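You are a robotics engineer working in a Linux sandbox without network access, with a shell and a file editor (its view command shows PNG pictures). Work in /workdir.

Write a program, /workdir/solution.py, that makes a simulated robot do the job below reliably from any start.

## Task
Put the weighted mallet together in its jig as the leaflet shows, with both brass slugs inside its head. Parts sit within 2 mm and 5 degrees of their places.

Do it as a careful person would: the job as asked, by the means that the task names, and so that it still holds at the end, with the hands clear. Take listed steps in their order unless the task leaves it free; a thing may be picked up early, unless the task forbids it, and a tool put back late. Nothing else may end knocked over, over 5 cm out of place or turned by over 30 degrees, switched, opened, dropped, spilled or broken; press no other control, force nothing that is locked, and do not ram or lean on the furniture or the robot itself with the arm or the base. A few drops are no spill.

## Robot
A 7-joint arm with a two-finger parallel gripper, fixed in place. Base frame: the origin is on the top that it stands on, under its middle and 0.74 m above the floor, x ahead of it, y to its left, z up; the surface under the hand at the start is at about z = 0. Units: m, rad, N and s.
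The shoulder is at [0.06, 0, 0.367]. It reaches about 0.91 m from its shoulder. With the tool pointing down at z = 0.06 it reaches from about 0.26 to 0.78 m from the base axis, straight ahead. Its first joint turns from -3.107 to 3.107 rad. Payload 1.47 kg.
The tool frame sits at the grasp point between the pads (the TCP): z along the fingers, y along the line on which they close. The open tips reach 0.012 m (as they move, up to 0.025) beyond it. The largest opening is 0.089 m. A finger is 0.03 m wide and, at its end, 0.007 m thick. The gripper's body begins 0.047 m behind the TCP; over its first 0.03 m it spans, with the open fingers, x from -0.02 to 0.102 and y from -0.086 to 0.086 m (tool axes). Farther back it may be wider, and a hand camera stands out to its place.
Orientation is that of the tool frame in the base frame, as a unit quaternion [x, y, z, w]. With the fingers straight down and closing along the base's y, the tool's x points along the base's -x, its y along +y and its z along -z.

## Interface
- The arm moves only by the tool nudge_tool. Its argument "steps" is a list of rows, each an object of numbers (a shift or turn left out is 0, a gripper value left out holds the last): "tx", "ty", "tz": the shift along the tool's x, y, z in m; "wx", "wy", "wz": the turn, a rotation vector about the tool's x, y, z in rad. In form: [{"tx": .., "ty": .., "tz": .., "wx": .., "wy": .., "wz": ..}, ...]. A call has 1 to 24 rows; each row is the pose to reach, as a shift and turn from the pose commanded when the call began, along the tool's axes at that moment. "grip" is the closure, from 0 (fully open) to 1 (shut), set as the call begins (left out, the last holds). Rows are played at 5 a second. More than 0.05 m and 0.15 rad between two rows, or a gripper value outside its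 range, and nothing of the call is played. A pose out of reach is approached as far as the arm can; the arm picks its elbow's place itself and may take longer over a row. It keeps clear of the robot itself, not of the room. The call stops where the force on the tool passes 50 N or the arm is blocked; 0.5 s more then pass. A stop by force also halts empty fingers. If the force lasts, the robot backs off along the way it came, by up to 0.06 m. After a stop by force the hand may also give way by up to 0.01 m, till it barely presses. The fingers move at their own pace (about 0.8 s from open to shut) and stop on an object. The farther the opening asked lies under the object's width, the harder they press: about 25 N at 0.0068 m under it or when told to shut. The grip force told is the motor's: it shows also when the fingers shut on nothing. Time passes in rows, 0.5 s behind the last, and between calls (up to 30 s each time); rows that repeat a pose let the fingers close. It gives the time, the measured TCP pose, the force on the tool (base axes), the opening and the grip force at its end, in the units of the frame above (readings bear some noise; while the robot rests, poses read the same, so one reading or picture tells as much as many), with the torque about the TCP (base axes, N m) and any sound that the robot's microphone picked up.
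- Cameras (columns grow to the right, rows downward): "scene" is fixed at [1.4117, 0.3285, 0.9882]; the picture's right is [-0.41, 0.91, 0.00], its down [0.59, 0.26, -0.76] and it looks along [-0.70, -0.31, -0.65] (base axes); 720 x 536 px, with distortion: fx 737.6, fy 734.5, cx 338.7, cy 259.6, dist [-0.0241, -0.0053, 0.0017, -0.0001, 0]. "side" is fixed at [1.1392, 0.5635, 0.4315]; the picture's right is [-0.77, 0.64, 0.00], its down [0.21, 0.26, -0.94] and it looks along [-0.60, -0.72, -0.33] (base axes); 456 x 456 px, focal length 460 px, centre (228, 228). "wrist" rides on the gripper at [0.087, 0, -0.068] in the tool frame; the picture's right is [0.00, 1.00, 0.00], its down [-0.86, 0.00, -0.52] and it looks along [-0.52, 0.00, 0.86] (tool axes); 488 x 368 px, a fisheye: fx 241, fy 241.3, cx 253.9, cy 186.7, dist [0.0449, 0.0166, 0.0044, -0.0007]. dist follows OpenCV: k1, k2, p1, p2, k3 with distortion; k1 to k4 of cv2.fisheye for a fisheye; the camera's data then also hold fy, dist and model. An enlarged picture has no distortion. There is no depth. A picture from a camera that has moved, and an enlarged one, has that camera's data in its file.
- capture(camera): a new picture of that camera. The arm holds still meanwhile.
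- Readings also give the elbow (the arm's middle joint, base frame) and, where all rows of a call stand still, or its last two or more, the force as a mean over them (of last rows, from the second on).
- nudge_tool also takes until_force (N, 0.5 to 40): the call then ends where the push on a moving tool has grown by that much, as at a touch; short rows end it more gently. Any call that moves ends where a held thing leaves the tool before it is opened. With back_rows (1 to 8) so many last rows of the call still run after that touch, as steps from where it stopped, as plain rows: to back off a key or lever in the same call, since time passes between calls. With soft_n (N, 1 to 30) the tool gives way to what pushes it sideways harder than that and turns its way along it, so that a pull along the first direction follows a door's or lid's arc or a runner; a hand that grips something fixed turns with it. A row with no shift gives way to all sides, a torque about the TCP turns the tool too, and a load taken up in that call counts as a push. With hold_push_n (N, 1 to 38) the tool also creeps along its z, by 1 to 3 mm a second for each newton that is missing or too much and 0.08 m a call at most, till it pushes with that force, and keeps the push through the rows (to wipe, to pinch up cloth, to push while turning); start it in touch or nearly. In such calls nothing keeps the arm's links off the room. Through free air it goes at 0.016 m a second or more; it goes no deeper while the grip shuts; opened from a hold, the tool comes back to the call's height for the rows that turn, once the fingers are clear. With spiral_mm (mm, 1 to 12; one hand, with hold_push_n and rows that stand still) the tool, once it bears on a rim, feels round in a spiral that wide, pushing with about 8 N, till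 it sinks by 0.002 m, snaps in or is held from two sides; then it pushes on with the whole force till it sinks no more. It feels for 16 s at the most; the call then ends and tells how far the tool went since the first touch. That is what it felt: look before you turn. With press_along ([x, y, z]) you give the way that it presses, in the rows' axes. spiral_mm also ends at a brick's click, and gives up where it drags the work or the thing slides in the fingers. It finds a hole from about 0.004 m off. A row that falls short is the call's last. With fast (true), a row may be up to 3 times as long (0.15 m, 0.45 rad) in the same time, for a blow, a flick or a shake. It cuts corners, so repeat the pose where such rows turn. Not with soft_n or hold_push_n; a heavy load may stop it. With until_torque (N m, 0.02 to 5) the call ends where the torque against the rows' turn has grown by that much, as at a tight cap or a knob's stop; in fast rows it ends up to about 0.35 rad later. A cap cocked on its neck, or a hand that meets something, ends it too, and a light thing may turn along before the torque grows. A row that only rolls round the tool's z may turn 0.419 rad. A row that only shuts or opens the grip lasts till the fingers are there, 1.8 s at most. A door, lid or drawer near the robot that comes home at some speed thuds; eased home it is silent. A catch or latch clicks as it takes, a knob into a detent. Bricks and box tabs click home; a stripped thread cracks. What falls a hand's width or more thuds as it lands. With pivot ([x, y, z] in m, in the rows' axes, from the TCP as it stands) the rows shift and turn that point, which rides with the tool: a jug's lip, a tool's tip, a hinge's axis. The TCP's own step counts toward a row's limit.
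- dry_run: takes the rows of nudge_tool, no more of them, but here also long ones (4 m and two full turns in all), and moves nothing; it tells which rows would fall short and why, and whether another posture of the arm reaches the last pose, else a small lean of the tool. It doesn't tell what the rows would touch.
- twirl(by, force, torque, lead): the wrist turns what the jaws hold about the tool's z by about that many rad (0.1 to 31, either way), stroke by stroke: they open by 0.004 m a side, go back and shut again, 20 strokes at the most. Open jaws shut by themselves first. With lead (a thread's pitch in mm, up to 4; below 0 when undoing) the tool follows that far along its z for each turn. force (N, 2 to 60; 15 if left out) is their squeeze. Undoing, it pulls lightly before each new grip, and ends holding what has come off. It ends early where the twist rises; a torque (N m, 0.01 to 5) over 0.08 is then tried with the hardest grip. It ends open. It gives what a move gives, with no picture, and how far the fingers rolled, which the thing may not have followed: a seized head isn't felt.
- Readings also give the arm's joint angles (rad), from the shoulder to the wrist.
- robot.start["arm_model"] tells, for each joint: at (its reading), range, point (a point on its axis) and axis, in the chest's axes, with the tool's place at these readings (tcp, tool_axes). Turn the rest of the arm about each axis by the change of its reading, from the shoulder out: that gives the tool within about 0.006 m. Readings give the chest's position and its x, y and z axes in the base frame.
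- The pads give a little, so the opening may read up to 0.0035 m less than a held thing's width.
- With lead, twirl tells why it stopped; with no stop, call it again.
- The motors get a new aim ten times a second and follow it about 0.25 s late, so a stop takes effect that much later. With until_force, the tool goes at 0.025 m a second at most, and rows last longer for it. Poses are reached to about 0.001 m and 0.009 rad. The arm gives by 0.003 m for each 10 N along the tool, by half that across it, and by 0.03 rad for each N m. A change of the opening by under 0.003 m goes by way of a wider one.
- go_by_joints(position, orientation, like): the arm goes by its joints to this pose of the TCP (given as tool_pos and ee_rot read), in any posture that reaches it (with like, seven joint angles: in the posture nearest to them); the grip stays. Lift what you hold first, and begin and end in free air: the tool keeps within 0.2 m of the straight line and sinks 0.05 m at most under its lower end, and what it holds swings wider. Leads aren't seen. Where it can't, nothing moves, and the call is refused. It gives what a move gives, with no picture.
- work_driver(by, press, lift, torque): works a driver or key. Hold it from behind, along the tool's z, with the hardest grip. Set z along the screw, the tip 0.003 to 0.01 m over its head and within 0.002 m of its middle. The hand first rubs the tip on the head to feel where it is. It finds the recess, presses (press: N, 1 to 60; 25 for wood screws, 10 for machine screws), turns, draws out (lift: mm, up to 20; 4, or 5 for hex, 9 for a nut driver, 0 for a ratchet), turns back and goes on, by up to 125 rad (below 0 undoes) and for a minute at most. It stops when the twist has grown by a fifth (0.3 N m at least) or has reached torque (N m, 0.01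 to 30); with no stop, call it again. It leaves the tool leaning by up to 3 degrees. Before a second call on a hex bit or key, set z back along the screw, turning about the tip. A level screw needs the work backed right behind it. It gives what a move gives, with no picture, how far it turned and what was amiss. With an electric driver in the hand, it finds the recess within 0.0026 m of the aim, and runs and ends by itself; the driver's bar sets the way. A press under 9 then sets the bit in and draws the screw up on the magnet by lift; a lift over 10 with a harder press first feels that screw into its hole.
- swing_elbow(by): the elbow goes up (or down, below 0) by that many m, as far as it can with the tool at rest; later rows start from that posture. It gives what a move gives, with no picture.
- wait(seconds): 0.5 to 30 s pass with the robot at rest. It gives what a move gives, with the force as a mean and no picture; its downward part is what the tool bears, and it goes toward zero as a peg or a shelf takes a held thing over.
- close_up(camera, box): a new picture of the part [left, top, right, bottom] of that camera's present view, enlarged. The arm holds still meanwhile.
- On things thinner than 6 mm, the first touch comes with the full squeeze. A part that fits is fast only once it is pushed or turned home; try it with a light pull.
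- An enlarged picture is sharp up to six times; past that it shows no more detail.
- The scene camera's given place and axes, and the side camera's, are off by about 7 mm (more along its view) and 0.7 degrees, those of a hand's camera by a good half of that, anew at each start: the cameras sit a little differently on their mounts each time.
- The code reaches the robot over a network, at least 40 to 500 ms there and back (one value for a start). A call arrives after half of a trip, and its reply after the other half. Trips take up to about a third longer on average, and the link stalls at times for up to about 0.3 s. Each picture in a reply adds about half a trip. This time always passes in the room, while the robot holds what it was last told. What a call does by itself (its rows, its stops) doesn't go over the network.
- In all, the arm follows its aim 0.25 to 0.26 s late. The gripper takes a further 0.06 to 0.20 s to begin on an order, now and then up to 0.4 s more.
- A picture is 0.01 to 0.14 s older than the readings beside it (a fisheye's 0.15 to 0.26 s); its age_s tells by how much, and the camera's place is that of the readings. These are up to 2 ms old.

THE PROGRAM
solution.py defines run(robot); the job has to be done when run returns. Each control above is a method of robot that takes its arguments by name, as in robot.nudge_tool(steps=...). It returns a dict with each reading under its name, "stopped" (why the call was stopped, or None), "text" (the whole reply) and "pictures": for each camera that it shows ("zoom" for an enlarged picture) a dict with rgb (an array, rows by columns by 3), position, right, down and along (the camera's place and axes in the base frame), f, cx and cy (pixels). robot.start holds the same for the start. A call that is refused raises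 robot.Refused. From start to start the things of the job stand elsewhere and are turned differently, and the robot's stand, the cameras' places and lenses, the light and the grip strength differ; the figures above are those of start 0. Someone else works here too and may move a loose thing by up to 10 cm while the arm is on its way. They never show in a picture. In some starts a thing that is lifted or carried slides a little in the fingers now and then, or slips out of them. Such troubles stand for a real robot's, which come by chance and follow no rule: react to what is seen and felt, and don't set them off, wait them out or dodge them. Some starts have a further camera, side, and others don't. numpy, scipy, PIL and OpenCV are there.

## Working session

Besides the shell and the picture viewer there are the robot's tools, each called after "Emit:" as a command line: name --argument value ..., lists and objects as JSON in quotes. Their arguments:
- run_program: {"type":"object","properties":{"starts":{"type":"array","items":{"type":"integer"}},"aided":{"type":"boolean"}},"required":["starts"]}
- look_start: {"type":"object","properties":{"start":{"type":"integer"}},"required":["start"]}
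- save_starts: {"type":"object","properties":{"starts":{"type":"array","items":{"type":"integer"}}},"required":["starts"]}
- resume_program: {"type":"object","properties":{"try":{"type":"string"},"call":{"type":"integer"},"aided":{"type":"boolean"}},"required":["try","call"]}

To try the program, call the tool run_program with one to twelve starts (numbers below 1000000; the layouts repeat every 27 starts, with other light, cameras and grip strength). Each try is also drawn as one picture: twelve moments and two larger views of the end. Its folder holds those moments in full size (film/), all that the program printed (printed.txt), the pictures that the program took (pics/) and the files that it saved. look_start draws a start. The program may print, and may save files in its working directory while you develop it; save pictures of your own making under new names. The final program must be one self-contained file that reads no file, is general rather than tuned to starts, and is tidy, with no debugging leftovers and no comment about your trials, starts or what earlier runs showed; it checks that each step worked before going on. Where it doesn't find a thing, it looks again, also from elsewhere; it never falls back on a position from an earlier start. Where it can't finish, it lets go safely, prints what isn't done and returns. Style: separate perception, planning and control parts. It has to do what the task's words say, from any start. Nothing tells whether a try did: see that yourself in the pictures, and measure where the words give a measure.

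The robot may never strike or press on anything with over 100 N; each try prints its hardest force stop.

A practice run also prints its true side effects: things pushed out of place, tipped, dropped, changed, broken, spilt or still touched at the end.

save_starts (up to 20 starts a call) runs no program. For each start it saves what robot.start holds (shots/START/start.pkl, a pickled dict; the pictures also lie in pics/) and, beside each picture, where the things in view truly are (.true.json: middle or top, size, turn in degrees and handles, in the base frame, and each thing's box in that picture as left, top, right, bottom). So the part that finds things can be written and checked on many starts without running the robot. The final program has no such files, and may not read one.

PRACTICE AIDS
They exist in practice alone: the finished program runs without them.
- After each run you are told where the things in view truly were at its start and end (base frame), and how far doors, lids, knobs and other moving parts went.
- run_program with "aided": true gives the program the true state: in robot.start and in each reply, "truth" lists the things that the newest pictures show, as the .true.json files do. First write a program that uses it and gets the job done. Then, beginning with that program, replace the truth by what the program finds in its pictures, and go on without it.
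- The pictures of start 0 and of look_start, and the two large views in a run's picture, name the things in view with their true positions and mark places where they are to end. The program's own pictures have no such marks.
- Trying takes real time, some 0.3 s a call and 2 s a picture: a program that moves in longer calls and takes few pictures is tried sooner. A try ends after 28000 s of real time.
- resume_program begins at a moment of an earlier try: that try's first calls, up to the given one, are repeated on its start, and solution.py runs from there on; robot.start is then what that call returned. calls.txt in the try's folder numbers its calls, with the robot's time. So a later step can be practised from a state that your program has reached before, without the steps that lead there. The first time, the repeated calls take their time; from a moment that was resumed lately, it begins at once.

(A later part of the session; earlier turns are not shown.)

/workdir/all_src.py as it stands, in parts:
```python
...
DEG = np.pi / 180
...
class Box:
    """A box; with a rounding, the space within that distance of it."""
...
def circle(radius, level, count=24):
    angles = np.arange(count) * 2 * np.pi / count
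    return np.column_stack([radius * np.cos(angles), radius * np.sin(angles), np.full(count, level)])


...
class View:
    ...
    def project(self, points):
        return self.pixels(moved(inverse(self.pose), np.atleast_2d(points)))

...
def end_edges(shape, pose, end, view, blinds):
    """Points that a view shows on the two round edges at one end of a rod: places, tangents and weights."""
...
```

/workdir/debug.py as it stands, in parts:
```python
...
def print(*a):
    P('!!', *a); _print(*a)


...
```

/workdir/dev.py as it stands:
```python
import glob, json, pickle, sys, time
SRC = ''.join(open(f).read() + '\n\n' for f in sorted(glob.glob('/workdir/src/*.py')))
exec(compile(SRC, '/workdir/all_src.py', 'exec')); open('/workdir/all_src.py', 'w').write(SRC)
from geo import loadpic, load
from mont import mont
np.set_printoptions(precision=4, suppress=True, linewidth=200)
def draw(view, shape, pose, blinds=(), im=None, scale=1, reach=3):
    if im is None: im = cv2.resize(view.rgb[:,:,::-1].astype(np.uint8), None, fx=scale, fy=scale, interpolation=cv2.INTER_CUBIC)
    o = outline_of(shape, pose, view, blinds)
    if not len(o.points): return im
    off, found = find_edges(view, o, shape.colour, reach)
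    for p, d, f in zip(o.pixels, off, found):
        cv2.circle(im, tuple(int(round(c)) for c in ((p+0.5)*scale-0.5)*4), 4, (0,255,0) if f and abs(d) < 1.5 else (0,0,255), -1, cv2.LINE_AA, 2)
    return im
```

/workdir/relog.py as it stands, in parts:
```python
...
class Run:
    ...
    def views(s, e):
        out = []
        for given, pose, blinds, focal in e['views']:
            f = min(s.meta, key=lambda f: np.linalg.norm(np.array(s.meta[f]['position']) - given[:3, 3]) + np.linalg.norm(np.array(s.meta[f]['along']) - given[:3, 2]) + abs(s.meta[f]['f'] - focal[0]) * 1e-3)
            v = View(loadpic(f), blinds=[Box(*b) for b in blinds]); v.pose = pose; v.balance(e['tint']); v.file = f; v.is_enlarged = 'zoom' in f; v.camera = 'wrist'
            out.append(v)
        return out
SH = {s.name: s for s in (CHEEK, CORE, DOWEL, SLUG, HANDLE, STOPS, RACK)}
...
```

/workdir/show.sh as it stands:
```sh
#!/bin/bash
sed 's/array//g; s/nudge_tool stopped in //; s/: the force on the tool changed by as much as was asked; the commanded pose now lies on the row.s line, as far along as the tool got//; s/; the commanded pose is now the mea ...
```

Emit:
run_program --starts '[6,8,10,12,13,14,15,16,17,18,19,2]' --aided true

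```text
start 6: the program ran to its end; ended at 629 s after 444 calls; force stops 0; side effects: none; picture: runs/017_start6/film.png
truly, at the start (base frame, m): mallet cheek middle [0.267, 0.208, 0.008], turned -97.0 degrees; mallet cheek middle [0.531, 0.5, 0.008], turned 69.0 degrees; mallet core middle [0.705, 0.361, 0.012], turned -123.0 degrees; brass slug middle [0.187, -0.051, 0.012], turned -133.0 degrees; mallet core middle [0.537, 0.327, 0.012], turned -34.0 degrees; brass slug middle [0.489, -0.051, 0.012], turned 46.0 degrees; maple dowel middle [0.254, -0.094, 0.033], turned -99.0 degrees; maple dowel middle [0.247, -0.136, 0.033], turned -99.0 degrees; maple dowel middle [0.241, -0.177, 0.033], turned -99.0 degrees; maple dowel middle [0.234, -0.219, 0.033], turned -99.0 degrees; mallet handle middle [0.733, 0.237, 0.012], turned -153.0 degrees
truly, at the end (base frame, m): mallet cheek middle [0.492, 0.173, 0.02], turned -135.0 degrees; mallet cheek middle [0.492, 0.173, 0.06], turned 45.0 degrees; mallet core middle [0.519, 0.145, 0.04], turned 45.0 degrees; brass slug middle [0.52, 0.145, 0.04], turned -80.0 degrees; mallet core middle [0.465, 0.2, 0.04], turned 45.0 degrees; brass slug middle [0.465, 0.201, 0.04], turned 79.0 degrees; maple dowel middle [0.478, 0.213, 0.04], turned 124.0 degrees; maple dowel middle [0.452, 0.187, 0.04], turned -101.0 degrees; maple dowel middle [0.532, 0.159, 0.04], turned -146.0 degrees; maple dowel middle [0.506, 0.132, 0.04], turned -146.0 degrees; mallet handle middle [0.421, 0.101, 0.04], turned -135.0 degrees; mallet leaflet middle [0.68, -0.096, 0.133], turned -131.0 degrees
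front right dowel: the dowel has left the fingers
front right dowel: the arm was stopped (the held thing left the tool; the commanded pose is now the measured one)
left slug: the slug is not seen to be home
handle: the handle has left the fingers
upper cheek: the cheek has left the fingers
The mallet is put together.

start 8: the program ran to its end; ended at 634 s after 299 calls; force stops 0; side effects: none; picture: runs/017_start8/film.png
truly, at the start (base frame, m): mallet cheek middle [0.412, 0.393, 0.008], turned 32.0 degrees; mallet cheek middle [0.577, 0.385, 0.008], turned -126.0 degrees; mallet core middle [0.652, 0.477, 0.012], turned -6.0 degrees; brass slug middle [0.26, 0.143, 0.012], turned -34.0 degrees; mallet core middle [0.779, 0.366, 0.012], turned -165.0 degrees; brass slug middle [0.147, 0.082, 0.012], turned -167.0 degrees; maple dowel middle [0.297, -0.127, 0.033], turned -144.0 degrees; maple dowel middle [0.263, -0.151, 0.033], turned -144.0 degrees; maple dowel middle [0.229, -0.176, 0.033], turned -144.0 degrees; maple dowel middle [0.195, -0.2, 0.033], turned -144.0 degrees; mallet handle middle [0.685, 0.133, 0.012], turned 38.0 degrees
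truly, at the end (base frame, m): mallet cheek middle [0.412, 0.393, 0.008], turned 32.0 degrees; mallet cheek middle [0.492, 0.173, 0.02], turned -135.0 degrees; mallet core middle [0.465, 0.2, 0.04], turned -135.0 degrees; brass slug middle [0.26, 0.143, 0.012], turned -34.0 degrees; mallet core middle [0.865, 0.411, 0.012], turned -163.0 degrees; brass slug middle [0.147, 0.082, 0.012], turned -167.0 degrees; maple dowel middle [0.478, 0.213, 0.04], turned 148.0 degrees; maple dowel middle [0.452, 0.187, 0.04], turned -149.0 degrees; maple dowel middle [0.532, 0.159, 0.04], turned 165.0 degrees; maple dowel middle [0.506, 0.132, 0.04], turned 165.0 degrees; mallet handle middle [0.685, 0.133, 0.012], turned 38.0 degrees; mallet leaflet middle [0.694, -0.11, 0.133], turned -133.0 degrees
lower cheek: the cheek has left the fingers
left core: the fingers did not close on the core
solution.py:1612: RuntimeWarning: Mean of empty slice.
  middle = pad[pad @ up + level < height / 2].mean(0)
  ret = um.true_divide(
left core: there is no way to take the core
left core: there is no way to take the core
left core: there is no way to take the core
left core: there is no way to take the core
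left core: there is no way to take the core
left core: there is no way to take the core
left core: there is no way to take the core
left core: there is no way to take the core
left core: there is no way to take the core
Stopped: gave up on the left core.
Not done: left core, right slug, left slug, handle, upper cheek.

start 10: the program ran to its end; ended at 529 s after 340 calls; force stops 0; side effects: none; picture: runs/017_start10/film.png
truly, at the start (base frame, m): mallet cheek middle [0.699, -0.228, 0.008], turned -130.0 degrees; mallet cheek middle [0.549, -0.062, 0.008], turned -170.0 degrees; mallet core middle [0.785, -0.382, 0.012], turned 44.0 degrees; brass slug middle [0.293, -0.241, 0.012], turned 145.0 degrees; mallet core middle [0.66, -0.34, 0.012], turned 0.0 degrees; brass slug middle [0.213, -0.146, 0.012], turned 148.0 degrees; maple dowel middle [0.314, 0.084, 0.033], turned 98.0 degrees; maple dowel middle [0.308, 0.126, 0.033], turned 98.0 degrees; maple dowel middle [0.303, 0.168, 0.033], turned 98.0 degrees; maple dowel middle [0.297, 0.209, 0.033], turned 98.0 degrees; mallet handle middle [0.528, -0.579, 0.012], turned -54.0 degrees; mallet leaflet middle [0.172, -0.388, 0.133], turned 133.0 degrees
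truly, at the end (base frame, m): mallet cheek middle [0.457, -0.209, 0.06], turned 135.0 degrees; mallet cheek middle [0.456, -0.208, 0.02], turned 135.0 degrees; mallet core middle [0.429, -0.236, 0.04], turned -45.0 degrees; brass slug middle [0.484, -0.18, 0.04], turned 165.0 degrees; mallet core middle [0.484, -0.181, 0.04], turned -45.0 degrees; brass slug middle [0.429, -0.236, 0.04], turned 146.0 degrees; maple dowel middle [0.497, -0.194, 0.04], turned 169.0 degrees; maple dowel middle [0.471, -0.168, 0.04], turned 123.0 degrees; maple dowel middle [0.442, -0.249, 0.04], turned 39.0 degrees; maple dowel middle [0.416, -0.223, 0.04], turned -57.0 degrees; mallet handle middle [0.385, -0.137, 0.04], turned 135.0 degrees; mallet leaflet middle [0.172, -0.388, 0.133], turned 133.0 degrees
left slug: the slug is not seen to be home
The mallet is put together.

start 12: the program ran to its end; ended at 886 s after 496 calls; force stops 0; side effects: none; picture: runs/017_start12/film.png
truly, at the start (base frame, m): mallet cheek middle [0.148, 0.315, 0.008], turned -49.0 degrees; mallet cheek middle [0.032, 0.49, 0.008], turned -18.0 degrees; mallet core middle [0.156, 0.5, 0.012], turned 163.0 degrees; brass slug middle [-0.028, -0.174, 0.012], turned -162.0 degrees; mallet core middle [0.245, 0.521, 0.012], turned 63.0 degrees; brass slug middle [0.164, -0.161, 0.012], turned -62.0 degrees; maple dowel middle [0.289, -0.199, 0.033], turned -101.0 degrees; maple dowel middle [0.281, -0.24, 0.033], turned -101.0 degrees; maple dowel middle [0.273, -0.282, 0.033], turned -101.0 degrees; maple dowel middle [0.265, -0.323, 0.033], turned -101.0 degrees; mallet handle middle [0.343, 0.554, 0.012], turned 91.0 degrees; mallet leaflet middle [0.541, 0.074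, 0.133], turned -82.0 degrees
truly, at the end (base frame, m): mallet cheek middle [0.225, 0.17, 0.02], turned -90.0 degrees; mallet cheek middle [0.226, 0.171, 0.06], turned -90.0 degrees; mallet core middle [0.187, 0.17, 0.04], turned 90.0 degrees; mallet core middle [0.264, 0.17, 0.04], turned 90.0 degrees; maple dowel middle [0.187, 0.189, 0.04], turned 4.0 degrees; maple dowel middle [0.187, 0.152, 0.04], turned -34.0 degrees; maple dowel middle [0.264, 0.189, 0.04], turned -56.0 degrees; maple dowel middle [0.264, 0.152, 0.04], turned -79.0 degrees; mallet handle middle [0.226, 0.068, 0.04], turned -90.0 degrees; mallet leaflet middle [0.541, 0.074, 0.133], turned -82.0 degrees
right core: the core has left the fingers
right core: the arm was stopped (the held thing left the tool; the commanded pose is now the measured one)
left slug: the slug does not go in
left slug: the slug has to be held in another way
left slug: the slug has left the fingers
left slug: the slug is not seen to be home
The mallet is put together.

start 13: the program ran to its end; ended at 661 s after 471 calls; force stops 0; side effects: none; picture: runs/017_start13/film.png
truly, at the start (base frame, m): mallet cheek middle [0.442, 0.164, 0.008], turned -121.0 degrees; mallet cheek middle [0.5, 0.379, 0.008], turned 6.0 degrees; mallet core middle [0.293, 0.355, 0.012], turned -69.0 degrees; brass slug middle [0.349, -0.177, 0.012], turned -18.0 degrees; mallet core middle [0.709, 0.202, 0.012], turned 85.0 degrees; brass slug middle [-0.139, -0.185, 0.012], turned 129.0 degrees; maple dowel middle [0.098, -0.233, 0.033], turned -153.0 degrees; maple dowel middle [0.061, -0.252, 0.033], turned -153.0 degrees; maple dowel middle [0.023, -0.271, 0.033], turned -153.0 degrees;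 maple dowel middle [-0.014, -0.29, 0.033], turned -153.0 degrees; mallet handle middle [0.628, 0.031, 0.012], turned 174.0 degrees; mallet leaflet middle [0.457, -0.28, 0.133], turned -141.0 degrees; dowel rack middle [0.042, -0.261, 0.011], turned -153.0 degrees
truly, at the end (base frame, m): mallet cheek middle [0.35, 0.031, 0.02], turned -135.0 degrees; mallet cheek middle [0.35, 0.032, 0.06], turned 45.0 degrees; mallet core middle [0.323, 0.059, 0.04], turned -135.0 degrees; brass slug middle [0.322, 0.058, 0.04], turned 11.0 degrees; mallet core middle [0.377, 0.004, 0.04], turned -135.0 degrees; brass slug middle [0.377, 0.004, 0.04], turned -56.0 degrees; maple dowel middle [0.336, 0.072, 0.04], turned -56.0 degrees; maple dowel middle [0.31, 0.046, 0.04], turned -79.0 degrees; maple dowel middle [0.39, 0.017, 0.04], turned -102.0 degrees; maple dowel middle [0.364, -0.009, 0.04], turned -34.0 degrees; mallet handle middle [0.279, -0.04, 0.04], turned -135.0 degrees; mallet leaflet middle [0.457, -0.28, 0.133], turned -141.0 degrees
truly, parts that move: brown mailer left inner wall turns from 90 (shut) to 0 (open) degrees: 0 at the start, 0 to 0 on the way, 0 at the end
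right slug: the slug is not seen to be home
handle: the handle is not seen to be home
The mallet is put together.

start 14: the program ran to its end; ended at 605 s after 448 calls; force stops 0; side effects: none; picture: runs/017_start14/film.png
truly, at the start (base frame, m): mallet cheek middle [0.341, 0.23, 0.008], turned -138.0 degrees; mallet cheek middle [0.442, 0.289, 0.008], turned -136.0 degrees; mallet core middle [0.523, 0.183, 0.012], turned -150.0 degrees; brass slug middle [0.25, -0.269, 0.012], turned -178.0 degrees; mallet core middle [0.598, 0.302, 0.012], turned 41.0 degrees; brass slug middle [-0.074, -0.204, 0.012], turned 124.0 degrees; maple dowel middle [0.138, -0.257, 0.033], turned -143.0 degrees; maple dowel middle [0.104, -0.282, 0.033], turned -143.0 degrees; maple dowel middle [0.071, -0.308, 0.033], turned -143.0 degrees; maple dowel middle [0.038, -0.333, 0.033], turned -143.0 degrees; mallet handle middle [0.578, 0.04, 0.012], turned -144.0 degrees; mallet leaflet middle [0.56, -0.236, 0.133], turned -136.0 degrees
truly, at the end (base frame, m): mallet cheek middle [0.35, 0.031, 0.02], turned -135.0 degrees; mallet cheek middle [0.442, 0.289, 0.008], turned -136.0 degrees; mallet core middle [0.523, 0.183, 0.012], turned -150.0 degrees; brass slug middle [0.25, -0.269, 0.012], turned -178.0 degrees; mallet core middle [0.598, 0.302, 0.012], turned 41.0 degrees; brass slug middle [-0.074, -0.204, 0.012], turned 124.0 degrees; maple dowel middle [0.336, 0.072, 0.04], turned -60.0 degrees; maple dowel middle [0.309, 0.045, 0.04], turned -44.0 degrees; maple dowel middle [0.39, 0.017, 0.04], turned -90.0 degrees; maple dowel middle [0.038, -0.333, 0.033], turned -143.0 degrees; mallet handle middle [0.578, 0.04, 0.012], turned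 -144.0 degrees; mallet leaflet middle [0.56, -0.236, 0.133], turned -136.0 degrees; dowel rack middle [0.088, -0.295, 0.011], turned -143.0 degrees
rear left dowel: the dowel could not be taken
rear left dowel: the dowel could not be taken
rear left dowel: the dowel could not be taken
rear left dowel: the dowel could not be taken
rear left dowel: the dowel could not be taken
rear left dowel: the dowel could not be taken
rear left dowel: the dowel could not be taken
rear left dowel: the dowel could not be taken
rear left dowel: the dowel could not be taken
rear left dowel: the dowel could not be taken
Stopped: gave up on the rear left dowel.
Not done: rear left dowel, right core, left core, right slug, left slug, handle, upper cheek.

start 15: the program ran to its end; ended at 511 s after 334 calls; force stops 0; side effects: none; picture: runs/017_start15/film.png
truly, at the start (base frame, m): mallet cheek middle [0.511, 0.457, 0.008], turned 121.0 degrees; mallet cheek middle [0.417, 0.321, 0.008], turned 174.0 degrees; mallet core middle [0.654, 0.363, 0.012], turned -147.0 degrees; brass slug middle [0.463, -0.062, 0.012], turned 127.0 degrees; mallet core middle [0.792, 0.272, 0.012], turned 126.0 degrees; brass slug middle [0.157, -0.012, 0.012], turned 54.0 degrees; maple dowel middle [0.224, -0.186, 0.033], turned -160.0 degrees; maple dowel middle [0.184, -0.2, 0.033], turned -160.0 degrees; maple dowel middle [0.145, -0.214, 0.033], turned -160.0 degrees; maple dowel middle [0.105, -0.229, 0.033], turned -160.0 degrees; mallet handle middle [0.701, 0.139, 0.012], turned 122.0 degrees; mallet leaflet middle [0.619, -0.18, 0.133], turned -138.0 degrees; dowel rack middle [0.164, -0.207, 0.011], turned -160.0 degrees
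truly, at the end (base frame, m): mallet cheek middle [0.421, 0.103, 0.06], turned 45.0 degrees; mallet cheek middle [0.421, 0.102, 0.02], turned -135.0 degrees; mallet core middle [0.394, 0.129, 0.04], turned 45.0 degrees; brass slug middle [0.394, 0.129, 0.04], turned 155.0 degrees; mallet core middle [0.449, 0.075, 0.04], turned -135.0 degrees; brass slug middle [0.449, 0.075, 0.04], turned 91.0 degrees; maple dowel middle [0.407, 0.143, 0.04], turned -134.0 degrees; maple dowel middle [0.381, 0.116, 0.04], turned -123.0 degrees; maple dowel middle [0.461, 0.088, 0.04], turned -137.0 degrees; maple dowel middle [0.435, 0.062, 0.04], turned -123.0 degrees; mallet handle middle [0.35, 0.031, 0.04], turned -135.0 degrees; mallet leaflet middle [0.619, -0.18, 0.133], turned -138.0 degrees
The mallet is put together.

start 16: the program ran to its end; ended at 1342 s after 1107 calls; force stops 0; side effects: none; picture: runs/017_start16/film.png
truly, at the start (base frame, m): mallet cheek middle [0.58, -0.174, 0.008], turned -173.0 degrees; mallet cheek middle [0.684, -0.104, 0.008], turned -153.0 degrees; mallet core middle [0.814, -0.239, 0.012], turned -166.0 degrees; brass slug middle [0.245, -0.01, 0.012], turned -33.0 degrees; mallet core middle [0.758, 0.028, 0.012], turned 97.0 degrees; brass slug middle [0.273, -0.053, 0.012], turned 148.0 degrees; maple dowel middle [0.12, -0.228, 0.033], turned 159.0 degrees; maple dowel middle [0.081, -0.212, 0.033], turned 159.0 degrees; maple dowel middle [0.042, -0.197, 0.033], turned 159.0 degrees; maple dowel middle [0.003, -0.182, 0.033], turned 159.0 degrees; mallet handle middle [0.73, -0.328, 0.012], turned 178.0 degrees; dowel rack middle [0.061, -0.205, 0.011], turned 159.0 degrees; mallet leaflet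 middle [0.504, -0.51, 0.133], turned -170.0 degrees
truly, at the end (base frame, m): mallet cheek middle [0.47, -0.225, 0.02], turned -180.0 degrees; mallet cheek middle [0.47, -0.224, 0.06], turned -180.0 degrees; mallet core middle [0.469, -0.186, 0.04], turned 0.0 degrees; brass slug middle [0.469, -0.263, 0.04], turned -34.0 degrees; mallet core middle [0.47, -0.263, 0.04], turned 0.0 degrees; brass slug middle [0.469, -0.186, 0.04], turned 172.0 degrees; maple dowel middle [0.451, -0.263, 0.04], turned -11.0 degrees; maple dowel middle [0.488, -0.263, 0.04], turned 124.0 degrees; maple dowel middle [0.488, -0.186, 0.04], turned 168.0 degrees; maple dowel middle [0.451, -0.186, 0.04], turned -169.0 degrees; mallet handle middle [0.368, -0.224, 0.04], turned -180.0 degrees; mallet leaflet middle [0.504, -0.51, 0.133], turned -170.0 degrees
front right dowel: the dowel has left the fingers
front right dowel: the arm was stopped (the held thing left the tool; the commanded pose is now the measured one)
front right dowel: the dowel has left the fingers
front right dowel: the arm was stopped (the held thing left the tool; the commanded pose is now the measured one)
front left dowel: there is no way to take the dowel
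front left dowel: there is no way to take the dowel
right slug: the slug is not seen to be home
left slug: the slug is not seen to be home
handle: the handle does not go in
handle: the handle does not go in
handle: the handle does not go in
handle: the handle does not go in
handle: the handle does not go in
handle: the handle does not go in
The mallet is put together.

start 17: the program ran to its end; ended at 523 s after 376 calls; force stops 0; side effects: none; picture: runs/017_start17/film.png
truly, at the start (base frame, m): mallet cheek middle [0.29, -0.164, 0.008], turned 54.0 degrees; mallet cheek middle [0.626, -0.165, 0.008], turned 107.0 degrees; mallet core middle [0.795, -0.364, 0.012], turned -75.0 degrees; brass slug middle [0.401, 0.074, 0.012], turned 83.0 degrees; mallet core middle [0.69, -0.273, 0.012], turned -151.0 degrees; brass slug middle [0.364, 0.234, 0.012], turned -155.0 degrees; maple dowel middle [0.249, 0.103, 0.033], turned 119.0 degrees; maple dowel middle [0.229, 0.14, 0.033], turned 119.0 degrees; maple dowel middle [0.209, 0.177, 0.033], turned 119.0 degrees; maple dowel middle [0.188, 0.214, 0.033], turned 119.0 degrees; mallet handle middle [0.593, -0.467, 0.012], turned 121.0 degrees; mallet leaflet middle [0.248, -0.395, 0.133], turned 143.0 degrees
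truly, at the end (base frame, m): mallet cheek middle [0.456, -0.138, 0.02], turned 135.0 degrees; mallet cheek middle [0.455, -0.137, 0.06], turned 135.0 degrees; mallet core middle [0.428, -0.166, 0.04], turned 135.0 degrees; brass slug middle [0.484, -0.111, 0.04], turned 14.0 degrees; mallet core middle [0.483, -0.111, 0.04], turned 135.0 degrees; brass slug middle [0.429, -0.166, 0.04], turned 147.0 degrees; maple dowel middle [0.496, -0.124, 0.04], turned 79.0 degrees; maple dowel middle [0.47, -0.098, 0.04], turned 146.0 degrees; maple dowel middle [0.442, -0.178, 0.04], turned 124.0 degrees; maple dowel middle [0.415, -0.152, 0.04], turned 101.0 degrees; mallet handle middle [0.385, -0.067, 0.04], turned 135.0 degrees; mallet leaflet middle [0.248, -0.395, 0.133], turned 143.0 degrees
The mallet is put together.

start 18: the program ran to its end; ended at 475 s after 344 calls; force stops 0; side effects: none; picture: runs/017_start18/film.png
truly, at the start (base frame, m): mallet cheek middle [0.743, -0.405, 0.008], turned -152.0 degrees; mallet cheek middle [0.556, -0.206, 0.008], turned 124.0 degrees; mallet core middle [0.837, -0.209, 0.012], turned -99.0 degrees; brass slug middle [0.295, 0.315, 0.012], turned -62.0 degrees; mallet core middle [0.706, -0.203, 0.012], turned -116.0 degrees; brass slug middle [0.189, -0.061, 0.012], turned -41.0 degrees; maple dowel middle [0.26, 0.118, 0.033], turned 118.0 degrees; maple dowel middle [0.24, 0.155, 0.033], turned 118.0 degrees; maple dowel middle [0.22, 0.192, 0.033], turned 118.0 degrees; maple dowel middle [0.2, 0.229, 0.033], turned 118.0 degrees; mallet handle middle [0.576, -0.412, 0.012], turned 136.0 degrees; mallet leaflet middle [0.221, -0.334, 0.133], turned 142.0 degrees
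truly, at the end (base frame, m): mallet cheek middle [0.456, -0.139, 0.06], turned 135.0 degrees; mallet cheek middle [0.456, -0.138, 0.02], turned 135.0 degrees; mallet core middle [0.429, -0.165, 0.04], turned 135.0 degrees; brass slug middle [0.429, -0.165, 0.04], turned -140.0 degrees; mallet core middle [0.483, -0.111, 0.04], turned -45.0 degrees; brass slug middle [0.483, -0.11, 0.04], turned -59.0 degrees; maple dowel middle [0.496, -0.124, 0.04], turned -177.0 degrees; maple dowel middle [0.47, -0.098, 0.04], turned 140.0 degrees; maple dowel middle [0.442, -0.178, 0.04], turned 124.0 degrees; maple dowel middle [0.416, -0.152, 0.04], turned 95.0 degrees; mallet handle middle [0.384, -0.066, 0.04], turned 135.0 degrees
right slug: the slug is not seen to be home
The mallet is put together.

start 19: the program ran to its end; ended at 845 s after 506 calls; force stops 0; side effects: none; picture: runs/017_start19/film.png
truly, at the start (base frame, m): mallet cheek middle [0.512, -0.435, 0.008], turned 139.0 degrees; mallet cheek middle [0.382, -0.577, 0.008], turned -179.0 degrees; mallet core middle [0.225, -0.775, 0.012], turned -13.0 degrees; brass slug middle [0.475, -0.035, 0.012], turned -96.0 degrees; mallet core middle [0.375, -0.717, 0.012], turned 96.0 degrees; brass slug middle [0.391, 0.128, 0.012], turned -56.0 degrees; maple dowel middle [0.205, -0.003, 0.033], turned 63.0 degrees; maple dowel middle [0.224, 0.035, 0.033], turned 63.0 degrees; maple dowel middle [0.243, 0.073, 0.033], turned 63.0 degrees; maple dowel middle [0.262, 0.11, 0.033], turned 63.0 degrees; mallet handle middle [0.149, -0.565, 0.012], turned 96.0 degrees; dowel rack middle [0.234, 0.054, 0.011], turned 63.0 degrees
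truly, at the end (base frame, m): mallet cheek middle [0.275, -0.372, 0.06], turned 90.0 degrees; mallet cheek middle [0.274, -0.37, 0.02], turned -90.0 degrees; mallet core middle [0.236, -0.371, 0.04], turned -90.0 degrees; brass slug middle [0.313, -0.37, 0.04], turned -34.0 degrees; mallet core middle [0.313, -0.371, 0.04], turned -90.0 degrees; brass slug middle [0.235, -0.37, 0.04], turned -146.0 degrees; maple dowel middle [0.313, -0.389, 0.04], turned 101.0 degrees; maple dowel middle [0.313, -0.352, 0.04], turned 56.0 degrees; maple dowel middle [0.236, -0.389, 0.04], turned 33.0 degrees; maple dowel middle [0.236, -0.352, 0.04], turned 33.0 degrees; mallet handle middle [0.274, -0.27, 0.04], turned 90.0 degrees
front right dowel: the dowel is not seen to be home
right slug: the slug has left the fingers
handle: the handle has left the fingers
The mallet is put together.

start 2: the program ran to its end; ended at 516 s after 359 calls; force stops 0; side effects: none; picture: runs/017_start2/film.png
truly, at the start (base frame, m): mallet cheek middle [0.733, -0.176, 0.008], turned -33.0 degrees; mallet cheek middle [0.778, -0.356, 0.008], turned 18.0 degrees; mallet core middle [0.737, -0.456, 0.012], turned 151.0 degrees; brass slug middle [0.585, 0.015, 0.012], turned 79.0 degrees; mallet core middle [0.633, -0.333, 0.012], turned 61.0 degrees; brass slug middle [0.233, 0.272, 0.012], turned 13.0 degrees; maple dowel middle [0.448, 0.11, 0.033], turned 141.0 degrees; maple dowel middle [0.415, 0.136, 0.033], turned 141.0 degrees; maple dowel middle [0.383, 0.162, 0.033], turned 141.0 degrees; maple dowel middle [0.35, 0.189, 0.033], turned 141.0 degrees; mallet handle middle [0.591, -0.466, 0.012], turned 124.0 degrees; mallet leaflet middle [0.247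, -0.355, 0.133], turned 135.0 degrees
truly, at the end (base frame, m): mallet cheek middle [0.526, -0.208, 0.02], turned -45.0 degrees; mallet cheek middle [0.526, -0.209, 0.06], turned -45.0 degrees; mallet core middle [0.498, -0.236, 0.04], turned -44.0 degrees; brass slug middle [0.553, -0.182, 0.04], turned 61.0 degrees; mallet core middle [0.553, -0.181, 0.04], turned 134.0 degrees; brass slug middle [0.498, -0.236, 0.04], turned -81.0 degrees; maple dowel middle [0.566, -0.195, 0.04], turned 101.0 degrees; maple dowel middle [0.54, -0.168, 0.04], turned 101.0 degrees; maple dowel middle [0.512, -0.249, 0.04], turned 95.0 degrees; maple dowel middle [0.486, -0.223, 0.04], turned 79.0 degrees; mallet handle middle [0.453, -0.136, 0.04], turned 135.0 degrees
handle: the handle is not seen to be home
The mallet is put together.
```

```bash
cd /workdir; ./show.sh 017_start8 200 | sed -n '/left core: the fingers/,$p' | head -30; echo ...; ./show.sh 017_start8 200 | grep -B14 'left core: the fingers'; echo; echo ==== 14; ./show.sh 017_start14 200 | grep -B22 -m1 'could not be taken'
```

```text
252 411s !! left core: the fingers did not close on the core
259 419s scan wrist cpu 2.8 +core0.864 0.411 e-0.5 0.1 -0. +handle0.684 0.134 e-0.6 1. -0. -core
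259 419s suspects wrist core 
259 419s detour core False cpu 2
259 419s !! left core: there is no way to take the core
263 443s scan wrist cpu 2.4 +core0.864 0.411 e-1.3 -0.2 -0. -core -handle
263 443s suspects wrist core 
263 443s detour core False cpu 2
263 443s !! left core: there is no way to take the core
268 466s scan wrist cpu 2.3 +core0.864 0.411 e-1.3 -0. -0. -core
268 466s suspects wrist core 
268 466s detour core False cpu 1
268 466s !! left core: there is no way to take the core
273 488s scan wrist cpu 2.9 +core0.864 0.411 e-1.3 -0. -0. -core
273 488s suspects wrist core 
273 488s detour core False cpu 2
273 488s !! left core: there is no way to take the core
277 513s scan wrist cpu 2.0 +core0.864 0.411 e-1.3 -0. -0. -core
277 513s suspects wrist core 
277 513s detour core False cpu 2
277 513s !! left core: there is no way to take the core
282 538s scan wrist cpu 3.1 +core0.864 0.411 e-1.3 -0. -0. -core
282 538s suspects wrist core 
282 538s detour core False cpu 2
282 538s !! left core: there is no way to take the core
287 562s scan wrist cpu 2.8 +core0.864 0.411 e-1.3 -0. -0. +handle0.684 0.134 e-1. 0.8 -0. -core
287 562s suspects wrist core 
287 562s detour core False cpu 2
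287 562s !! left core: there is no way to take the core
291 585s scan wrist cpu 2.2 +core0.864 0.411 e-1.3 -0. -0. -core -handle
...
206 323s held sup 0.84 n 92 0.2 0.6 -0.2 9.5 e -0.7 1. 0.3
209 326s held sup 0.83 n 94 0.1 -0. 0.8 -2.8 e -0.4 1. -0.8
211 331s release at 18.6 39.6 39.3 F -0.3 0. 0.7
214 335s seated dowel True sup 0.94 n 80 0.3 -0.7 0.4 7.5 0.5 0. 
221 348s measure True sup 0.95 n 381 e -0.3 0.6 -0. 
227 363s take core True tilt 20 w 47.9 cost 1.2 
230 368s refit sup 0.27
230 368s held sup 0.72 n 284 -0.6 -0.5 0.7 1.1 e -0.8 0.4 -0.2
233 371s refit sup 0.24
233 371s held sup 0.72 n 287 -0.3 0.1 -0.2 -1.6 e -0.1 0.6 -0.6
237 382s held sup 0.73 n 184 -0.1 -0.1 -0.4 2.5 e -0.3 0. 0.2
237 382s release at 0.1 -37.2 40.2 F -1.7 -2.5 6.8
240 386s seated core True sup 0.94 n 270 1.1 -1. -0.3 -7. 5.1 0.5
246 399s measure True sup 0.91 n 361 e -1.4 0.1 -0. 
252 411s !! left core: the fingers did not close on the core

==== 14
110 183s held sup 0.77 n 88 -0.1 0. -0.2 -0.8 e -0.5 0.4 0.2
113 185s held sup 0.84 n 90 -0.2 -0.3 -0.5 -2.5 e -0. -0.1 1. 
115 191s release at 18. -37.8 40. F -1. -0.4 8.8
118 195s seated dowel True sup 1.00 n 81 0. -0.4 -0.1 2. -10.5 -0. 
124 203s measure True sup 1.00 n 79 e -0. -0. -0.
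130 215s take dowel True tilt 10 w 9.9 cost 0.5 
134 221s held sup 0.71 n 89 -0.1 -0. -0.8 3.1 e 0.1 0.1 0.2
137 225s held sup 0.86 n 88 0.2 0.3 0.3 5.3 e -0.4 -0.1 -0. 
139 230s release at -18.1 39.2 40.2 F -0.4 -0.1 3.9
142 234s seated dowel True sup 1.00 n 82 0. -0.5 0.8 1. 1.8 -0. 
148 243s measure True sup 0.99 n 78 e -0.6 -0. -0. 
148 243s take dowel False tilt 10 w 23.4 cost 0.5 
153 250s measure True sup 1.00 n 80 e -0.5 -0.2 -0. 
153 250s take dowel False tilt 10 w 23.4 cost 0.5 
158 256s measure True sup 1.00 n 78 e -0.5 -0.2 -0. 
158 256s take dowel False tilt 10 w 23.4 cost 0.5 
163 262s measure True sup 1.00 n 78 e -0.6 -0.2 0. 
163 262s take dowel False tilt 10 w 23.4 cost 0.5 
168 268s measure True sup 1.00 n 78 e -0.6 -0.2 0. 
168 268s take dowel False tilt 10 w 23.4 cost 0.5 
173 274s measure True sup 1.00 n 78 e -0.6 -0.2 0. 
173 274s take dowel False tilt 10 w 23.4 cost 0.5 
173 274s !! rear left dowel: the dowel could not be taken
```

```bash
cd /workdir && echo == 6; ./show.sh 017_start6 170 | grep -A16 -B3 -m1 'has left the fingers'; echo == 12; ./show.sh 017_start12 170 | grep -A10 -B3 -m1 'core has left'; echo ...; ./show.sh 017_start12 150 | sed -n '/seated slug True/,/seated handle/p' | head -70
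```

```text
== 6
71 101s seated cheek True sup 0.96 n 429 0.4 -0.6 -0.1 -2.1 0.8 1.6
77 120s measure True sup 1.00 n 78 e -0.1 -0.4 0. 
83 130s take dowel True tilt 10 w 10.1 cost 1.5 
84 132s !! front right dowel: the dowel has left the fingers
85 134s stop go_by_joints the held thing left the tool F 0.3 -0.1 0.3
85 134s !! front right dowel: the arm was stopped the held thing left the tool
89 138s suspects wrist dowel 0.45 -0.068 0.377 0.525
101 152s fallen dowel True sup 0.98 n 199 jig 198.3 139.8 5. tilt 90 e -0.1 -0.3 -0. true tilt 90 cpu 4.6
105 163s scan wrist cpu 0.3 +dowel0.45 -0.066LYING e-0.1 -0.3 -0. 
106 163s measure True sup 1.00 n 119 e -0.1 -0.7 -0. 
112 173s take dowel True tilt 20 w 9.8 cost 1.0 
117 181s held sup 0.80 n 110 -3.2 -0.6 0.6 -7.8 e -0.8 -0.1 -2.4
120 184s held sup 0.80 n 110 0.5 0.3 -0.1 1.5 e -0.4 -0. -1.7
123 186s held sup 0.84 n 115 0.1 -0.3 0. 3. e -0.7 0. -1.7
125 190s release at -19. -37.8 38.8 F -0.3 0.3 0.1
128 193s seated dowel True sup 1.00 n 55 1.2 -0.4 -0.2 8.3 0.9 -0. 
134 201s measure True sup 1.00 n 78 e -0.1 0.2 0. 
140 211s take dowel True tilt 10 w 10.0 cost 1.3 
144 217s held sup 0.78 n 90 0. 0. -0.2 2.7 e -0.1 -0.2 0.5
147 220s held sup 0.86 n 90 -0.4 -0.3 -0.8 -7.7 e 0.9 -0.5 1.3
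== 12
184 345s take core True tilt 20 w 56.0 cost 0.4 
188 351s refit sup 0.98
188 351s held sup 0.98 n 247 4. -0.1 14. -255.9 e -0.7 0.1 0.4
189 355s !! right core: the core has left the fingers
190 356s stop go_by_joints the held thing left the tool F 1.0 -1.1 -0.9
190 356s !! right core: the arm was stopped the held thing left the tool
195 363s seated core False sup 0.00 n 254 0. 0. 0. 0. 0. 0.
199 369s seated core False sup 0.00 n 253 0. 0. 0. 0. 0. 0.
204 379s seated core False sup 0.00 n 280 0. 0. 0. 0. 0. 0.
207 385s suspects wrist core 0.33 0.274
219 402s fallen core True sup 0.83 n 715 jig -105.1 105.9 12. tilt 0 e 0.4 -0. 0. true tilt 0 cpu 2.7
223 414s scan wrist cpu 0.2 +core0.331 0.275 e 0.4 -0. 0. 
224 414s measure True sup 1.00 n 350 e 0.9 0.1 0. 
230 428s take core True tilt 20 w 56.3 cost 0.3 
...
293 540s seated slug True
301 556s measure True sup 0.98 n 114 e -0.6 0.9 -0.5
307 569s take slug True tilt 30 w 17.6 cost 0.9 
313 578s held sup 0.87 n 104 1.9 0.3 -0.7 85.5 e 0.5 0.8 0.3
316 582s held sup 0.81 n 105 0.1 0.3 -0.8 23.1 e 0.7 2.3 1.2
319 585s held sup 0.77 n 79 -0.1 -0. -0.4 6.8 e 0.8 2.2 1.5
321 590s stop row 6 F -0.1 -0.2 0.6
324 592s held sup 0.64 n 79 -0.2 0. -0.6 6.4 e 0.9 3. 1.9
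326 596s stop row 6 F 0.2 0.8 -0.2
329 599s held sup 0.62 n 79 -0.1 0.3 -0.1 -0.5 e 1. 2.9 1.4
331 604s stop row 5 F -0.9 0.3 1.1
334 606s held sup 0.63 n 77 -0.1 0.3 -0.1 -0.5 e 1. 3.2 2. 
336 611s stop row 7 F 0.9 0.4 0.1
339 613s held sup 0.61 n 76 -0.2 -0.3 -0.2 -1.1 e 1.1 3.4 2.2
341 618s stop row 6 F -1.4 1.2 1.1
344 620s held sup 0.61 n 77 -0.3 0.3 -0. -9.2 e 1. 3.4 2.3
346 625s stop row 10 F 0.7 0.7 0.7
347 626s !! left slug: the slug does not go in
351 632s held sup 0.61 n 100 0.6 -0.3 0.1 19. e 3.1 -0.2 1.9
354 638s stop row 5 F 0.2 -0.5 0.6
354 638s release at -109.1 34.2 14.9 F 0.2 -0.5 0.6
356 642s !! left slug: the slug has to be held in another way
360 649s scan wrist cpu 0.2 +slug0.253 0.278 e 0.5 0.1 -0.5
361 649s measure True sup 0.74 n 103 e 0.5 -0.7 -0.5
367 662s stop row 9: the held thing left the tool F 0.9 0.0 -0.1
367 662s !! left slug: the slug has left the fingers
372 668s seated slug False
376 674s seated slug False
381 684s seated slug False
385 694s scan wrist cpu 0.1 -slug
385 694s suspects wrist slug 0.25 0.281
397 712s fallen slug True sup 0.86 n 171 jig -109. 27.1 11.5 tilt 0 e 0.7 -0.1 -0.5 true tilt 0 cpu 3.2
402 727s scan wrist cpu 0.3 +slug0.253 0.279 e 0.7 -0.1 -0.5
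403 727s measure True sup 0.70 n 104 e 0.3 -0.3 -0.5
409 741s take slug True tilt 10 w 17.9 cost 0.2 
412 744s held sup 0.82 n 93 -0.1 0.6 -0.7 3.8 e 0.3 0.2 0.9
415 748s held sup 0.83 n 83 0.1 0. -0. 7.3 e 1.1 0.7 0.7
417 752s release at 0.1 39.7 52.3 F 0.8 0.9 -1. 
420 756s seated slug False
420 756s !! left slug: the slug is not seen to be home
425 763s seated slug True
430 779s measure True sup 0.99 n 216 e 0.9 -1. -0. 
436 792s take handle True tilt 50 w 27.7 cost 0.9 
442 804s held sup 0.92 n 145 -1.1 0.7 1.6 10.8 e -0.4 -0.2 -1.7
446 807s held sup 0.91 n 146 -0.2 -0.2 -0.6 -2.5 e -0.3 0.3 -0.9
448 813s stop row 9 F 0.3 -0.8 -0.9
450 813s held sup 0.94 n 126 -0.3 -0.5 -1. -58.3 e -0.2 0.8 -1.9
454 817s held sup 0.91 n 142 0.5 0.3 -0.1 -2.8 e -0.5 0.5 -1.2
458 824s held sup 0.91 n 142 -0.3 -0.1 0.2 1. e -0.1 0.9 -1.4
459 827s release at 101.7 0.6 39.9 F -0.1 0.1 0.3
463 831s seated handle True sup 1.00 n 201 0.6 -0.7 -0. 0.6 -0. 0.6
```

```bash
cd /workdir && cat t_rod.py | head -50; cat > t_v.py <<'E'
from relog import *
run = sys.argv[1]; ns = [int(a) for a in sys.argv[2:]]
R = Run(run); ims = []
for e in R.log:
    if e['n'] in ns:
        shape = SH[e['shape']]; v = R.views(e)[0]; blinds = [Box(*b) for b in e['world']]
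        im = v.rgb[:, :, ::-1].astype(np.uint8).copy()
        if shape.is_round:
            for pose, col in ((e['guess'], (255, 0, 0)), (e['pose'], (0, 255, 0))):
                for end in (-1, 1):
                    pts = end_edges(shape, pose, end, v, blinds)[0]
                    if len(pts):
                        for p in v.project(pts): cv2.circle(im, tuple(int(round(x * 4)) for x in p), 5, col, -1, cv2.LINE_AA, 2)
        else: im = draw(v, shape, e['pose'], blinds)
        t = min([t for t in e['truth'] if t['name'].endswith(shape.name)], key=lambda t: np.linalg.norm(t['centre'] - e['pose'][:3, 3]))
        print(e['n'], e['tag'], 'fit tilt %.1f' % (np.arccos(abs(e['pose'][2, 2])) / DEG), 'true', t.get('tilt'), 'err tool', (e['pose'][:3, 3] - t['centre']) @ e['tool'][:3, :3] * 1e3, 'tool tilt %.0f' % (np.arccos(-e['tool'][2, 2]) / DEG))
        s = 400 / max(im.shape[:2]); im = cv2.resize(im, None, fx=s, fy=s); c = np.zeros((400, 400, 3), np.uint8); c[:im.shape[0], :im.shape[1]] = im
        cv2.putText(c, str(e['n']), (2, 14), 0, 0.5, (255, 255, 255), 1); ims.append(c)
while len(ims) % 3: ims.append(ims[0] * 0)
cv2.imwrite('v/tv.png', np.vstack([np.hstack(ims[k:k + 3]) for k in range(0, len(ims), 3)]))
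E
python3 t_v.py 017_start12 313 316 319 324 344 351
```

```text
from relog import *
import sys
rng = np.random.default_rng(1); ims = []; rows = []
def fit2(sh, g, tool, v, bl):
    f = fit_held_rod(sh, g, tool, v, bl)
    return fit_held_rod(sh, f.pose, tool, v, bl) if np.any(np.array(gap(g, f.pose)) > (0.001, 0.03)) else f
for name in [f'016_start{s}' for s in (0,3,4,5,7,8,9,11)]:
    r = Run(name); prev = None; base = None; k = 0; out = []
    for e in r.log:
        if e['tag'] == 'measure': base = None; k = 0
        if e['tag'] == 'held' and e['shape'] in ('dowel', 'slug'):
            sh = SH[e['shape']]; k += 1
            if base is None: base = inverse(e['tool']) @ e['guess']
            if k > 2: continue
            v = r.views(e)[0]; bl = [Box(*b) for b in e['world']]; g = e['tool'] @ base
            f = fit2(sh, g, e['tool'], v, bl); tw = twist_to(base, inverse(e['tool']) @ f.pose)[[0,1,2,4]]*1e3
            errs = []
            for _ in range(4):
                piv = moved(e['tool'], Z*.012); piv = g[:3,3] + g[:3,2]*(g[:3,2] @ (piv-g[:3,3])); a = rng.normal()*.06*e['tool'][:3,1]
                gg = nudged(g, np.r_[Z*rng.uniform(-.002,.006) + np.cross(a, g[:3,3]-piv), a])
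                ff = fit2(sh, gg, e['tool'], v, bl); lo = -np.sign(g[2,2])*Z*sh.size[2]/2
                er = np.linalg.norm((moved(ff.pose, lo)-moved(f.pose, lo))[:2])*1e3
                if er > 2:
                    print(name, e['shape'], e['n'], 'pert', (twist_to(base, inverse(e['tool']) @ gg)[[0,2,4]]*1e3).round(1), 'left', (twist_to(base, inverse(e['tool']) @ ff.pose)[[0,2,4]]*1e3).round(1), 'sup %.2f/%.2f' % (ff.support, f.support))
                    im = v.rgb[:,:,::-1].astype(np.uint8).copy()
                    for end in (-1,1):
                        pts = end_edges(sh, ff.pose, end, v, bl)[0]
                        for p in v.project(pts) if len(pts) else []: cv2.circle(im, tuple(int(c*4) for c in p), 5, (0,255,0), -1, cv2.LINE_AA, 2)
                    ims.append(im)
                errs.append((np.linalg.norm((moved(ff.pose, lo)-moved(f.pose, lo))[:2])*1e3, gap(ff.pose, f.pose)[1]/DEG))
            errs = np.array(errs).max(0); rows.append(np.r_[sh is SLUG, k, f.support, tw, errs])
            if abs(tw[3]) > 35 or f.support < .45:
                print(name, e['shape'], e['n'], k, 'sup %.2f n %d' % (f.support, f.count), tw.round(1), errs.round(1))
                im = v.rgb[:,:,::-1].astype(np.uint8).copy()
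                for end in (-1,1):
                    for p in v.project(end_edges(sh, f.pose, end, v, bl)[0]) if len(end_edges(sh, f.pose, end, v, bl)[0]) else []: cv2.circle(im, tuple(int(c*4) for c in p), 5, (0,255,0), -1, cv2.LINE_AA, 2)
                ims.append(im)
rows = np.array(rows)
for s in (0,1):
    for k in (1,2):
        R = rows[(rows[:,0]==s)&(rows[:,1]==k)][:,2:]; print('slug' if s else 'dowel', k, len(R), 'mean', R.mean(0).round(2), 'sd', R.std(0).round(2), 'minsup %.2f' % R[:,0].min())
if ims: mont(ims[:12], 'v/a.png', 6, 300)
313 held fit tilt 4.6 true 1 err tool [ 0.538   0.5074 -0.6853] tool tilt 30
316 held fit tilt 1.3 true 4 err tool [ 1.1684  0.7285 -2.2771] tool tilt 35
319 held fit tilt 0.8 true 5 err tool [ 0.9194  0.8319 -2.5313] tool tilt 36
324 held fit tilt 0.4 true 11 err tool [ 1.3162  0.8746 -3.295 ] tool tilt 37
344 held fit tilt 0.6 true 15 err tool [ 1.3123  0.9687 -3.9309] tool tilt 37
351 held fit tilt 1.3 true 13 err tool [ 1.2465  0.991  -3.268 ] tool tilt 36
```

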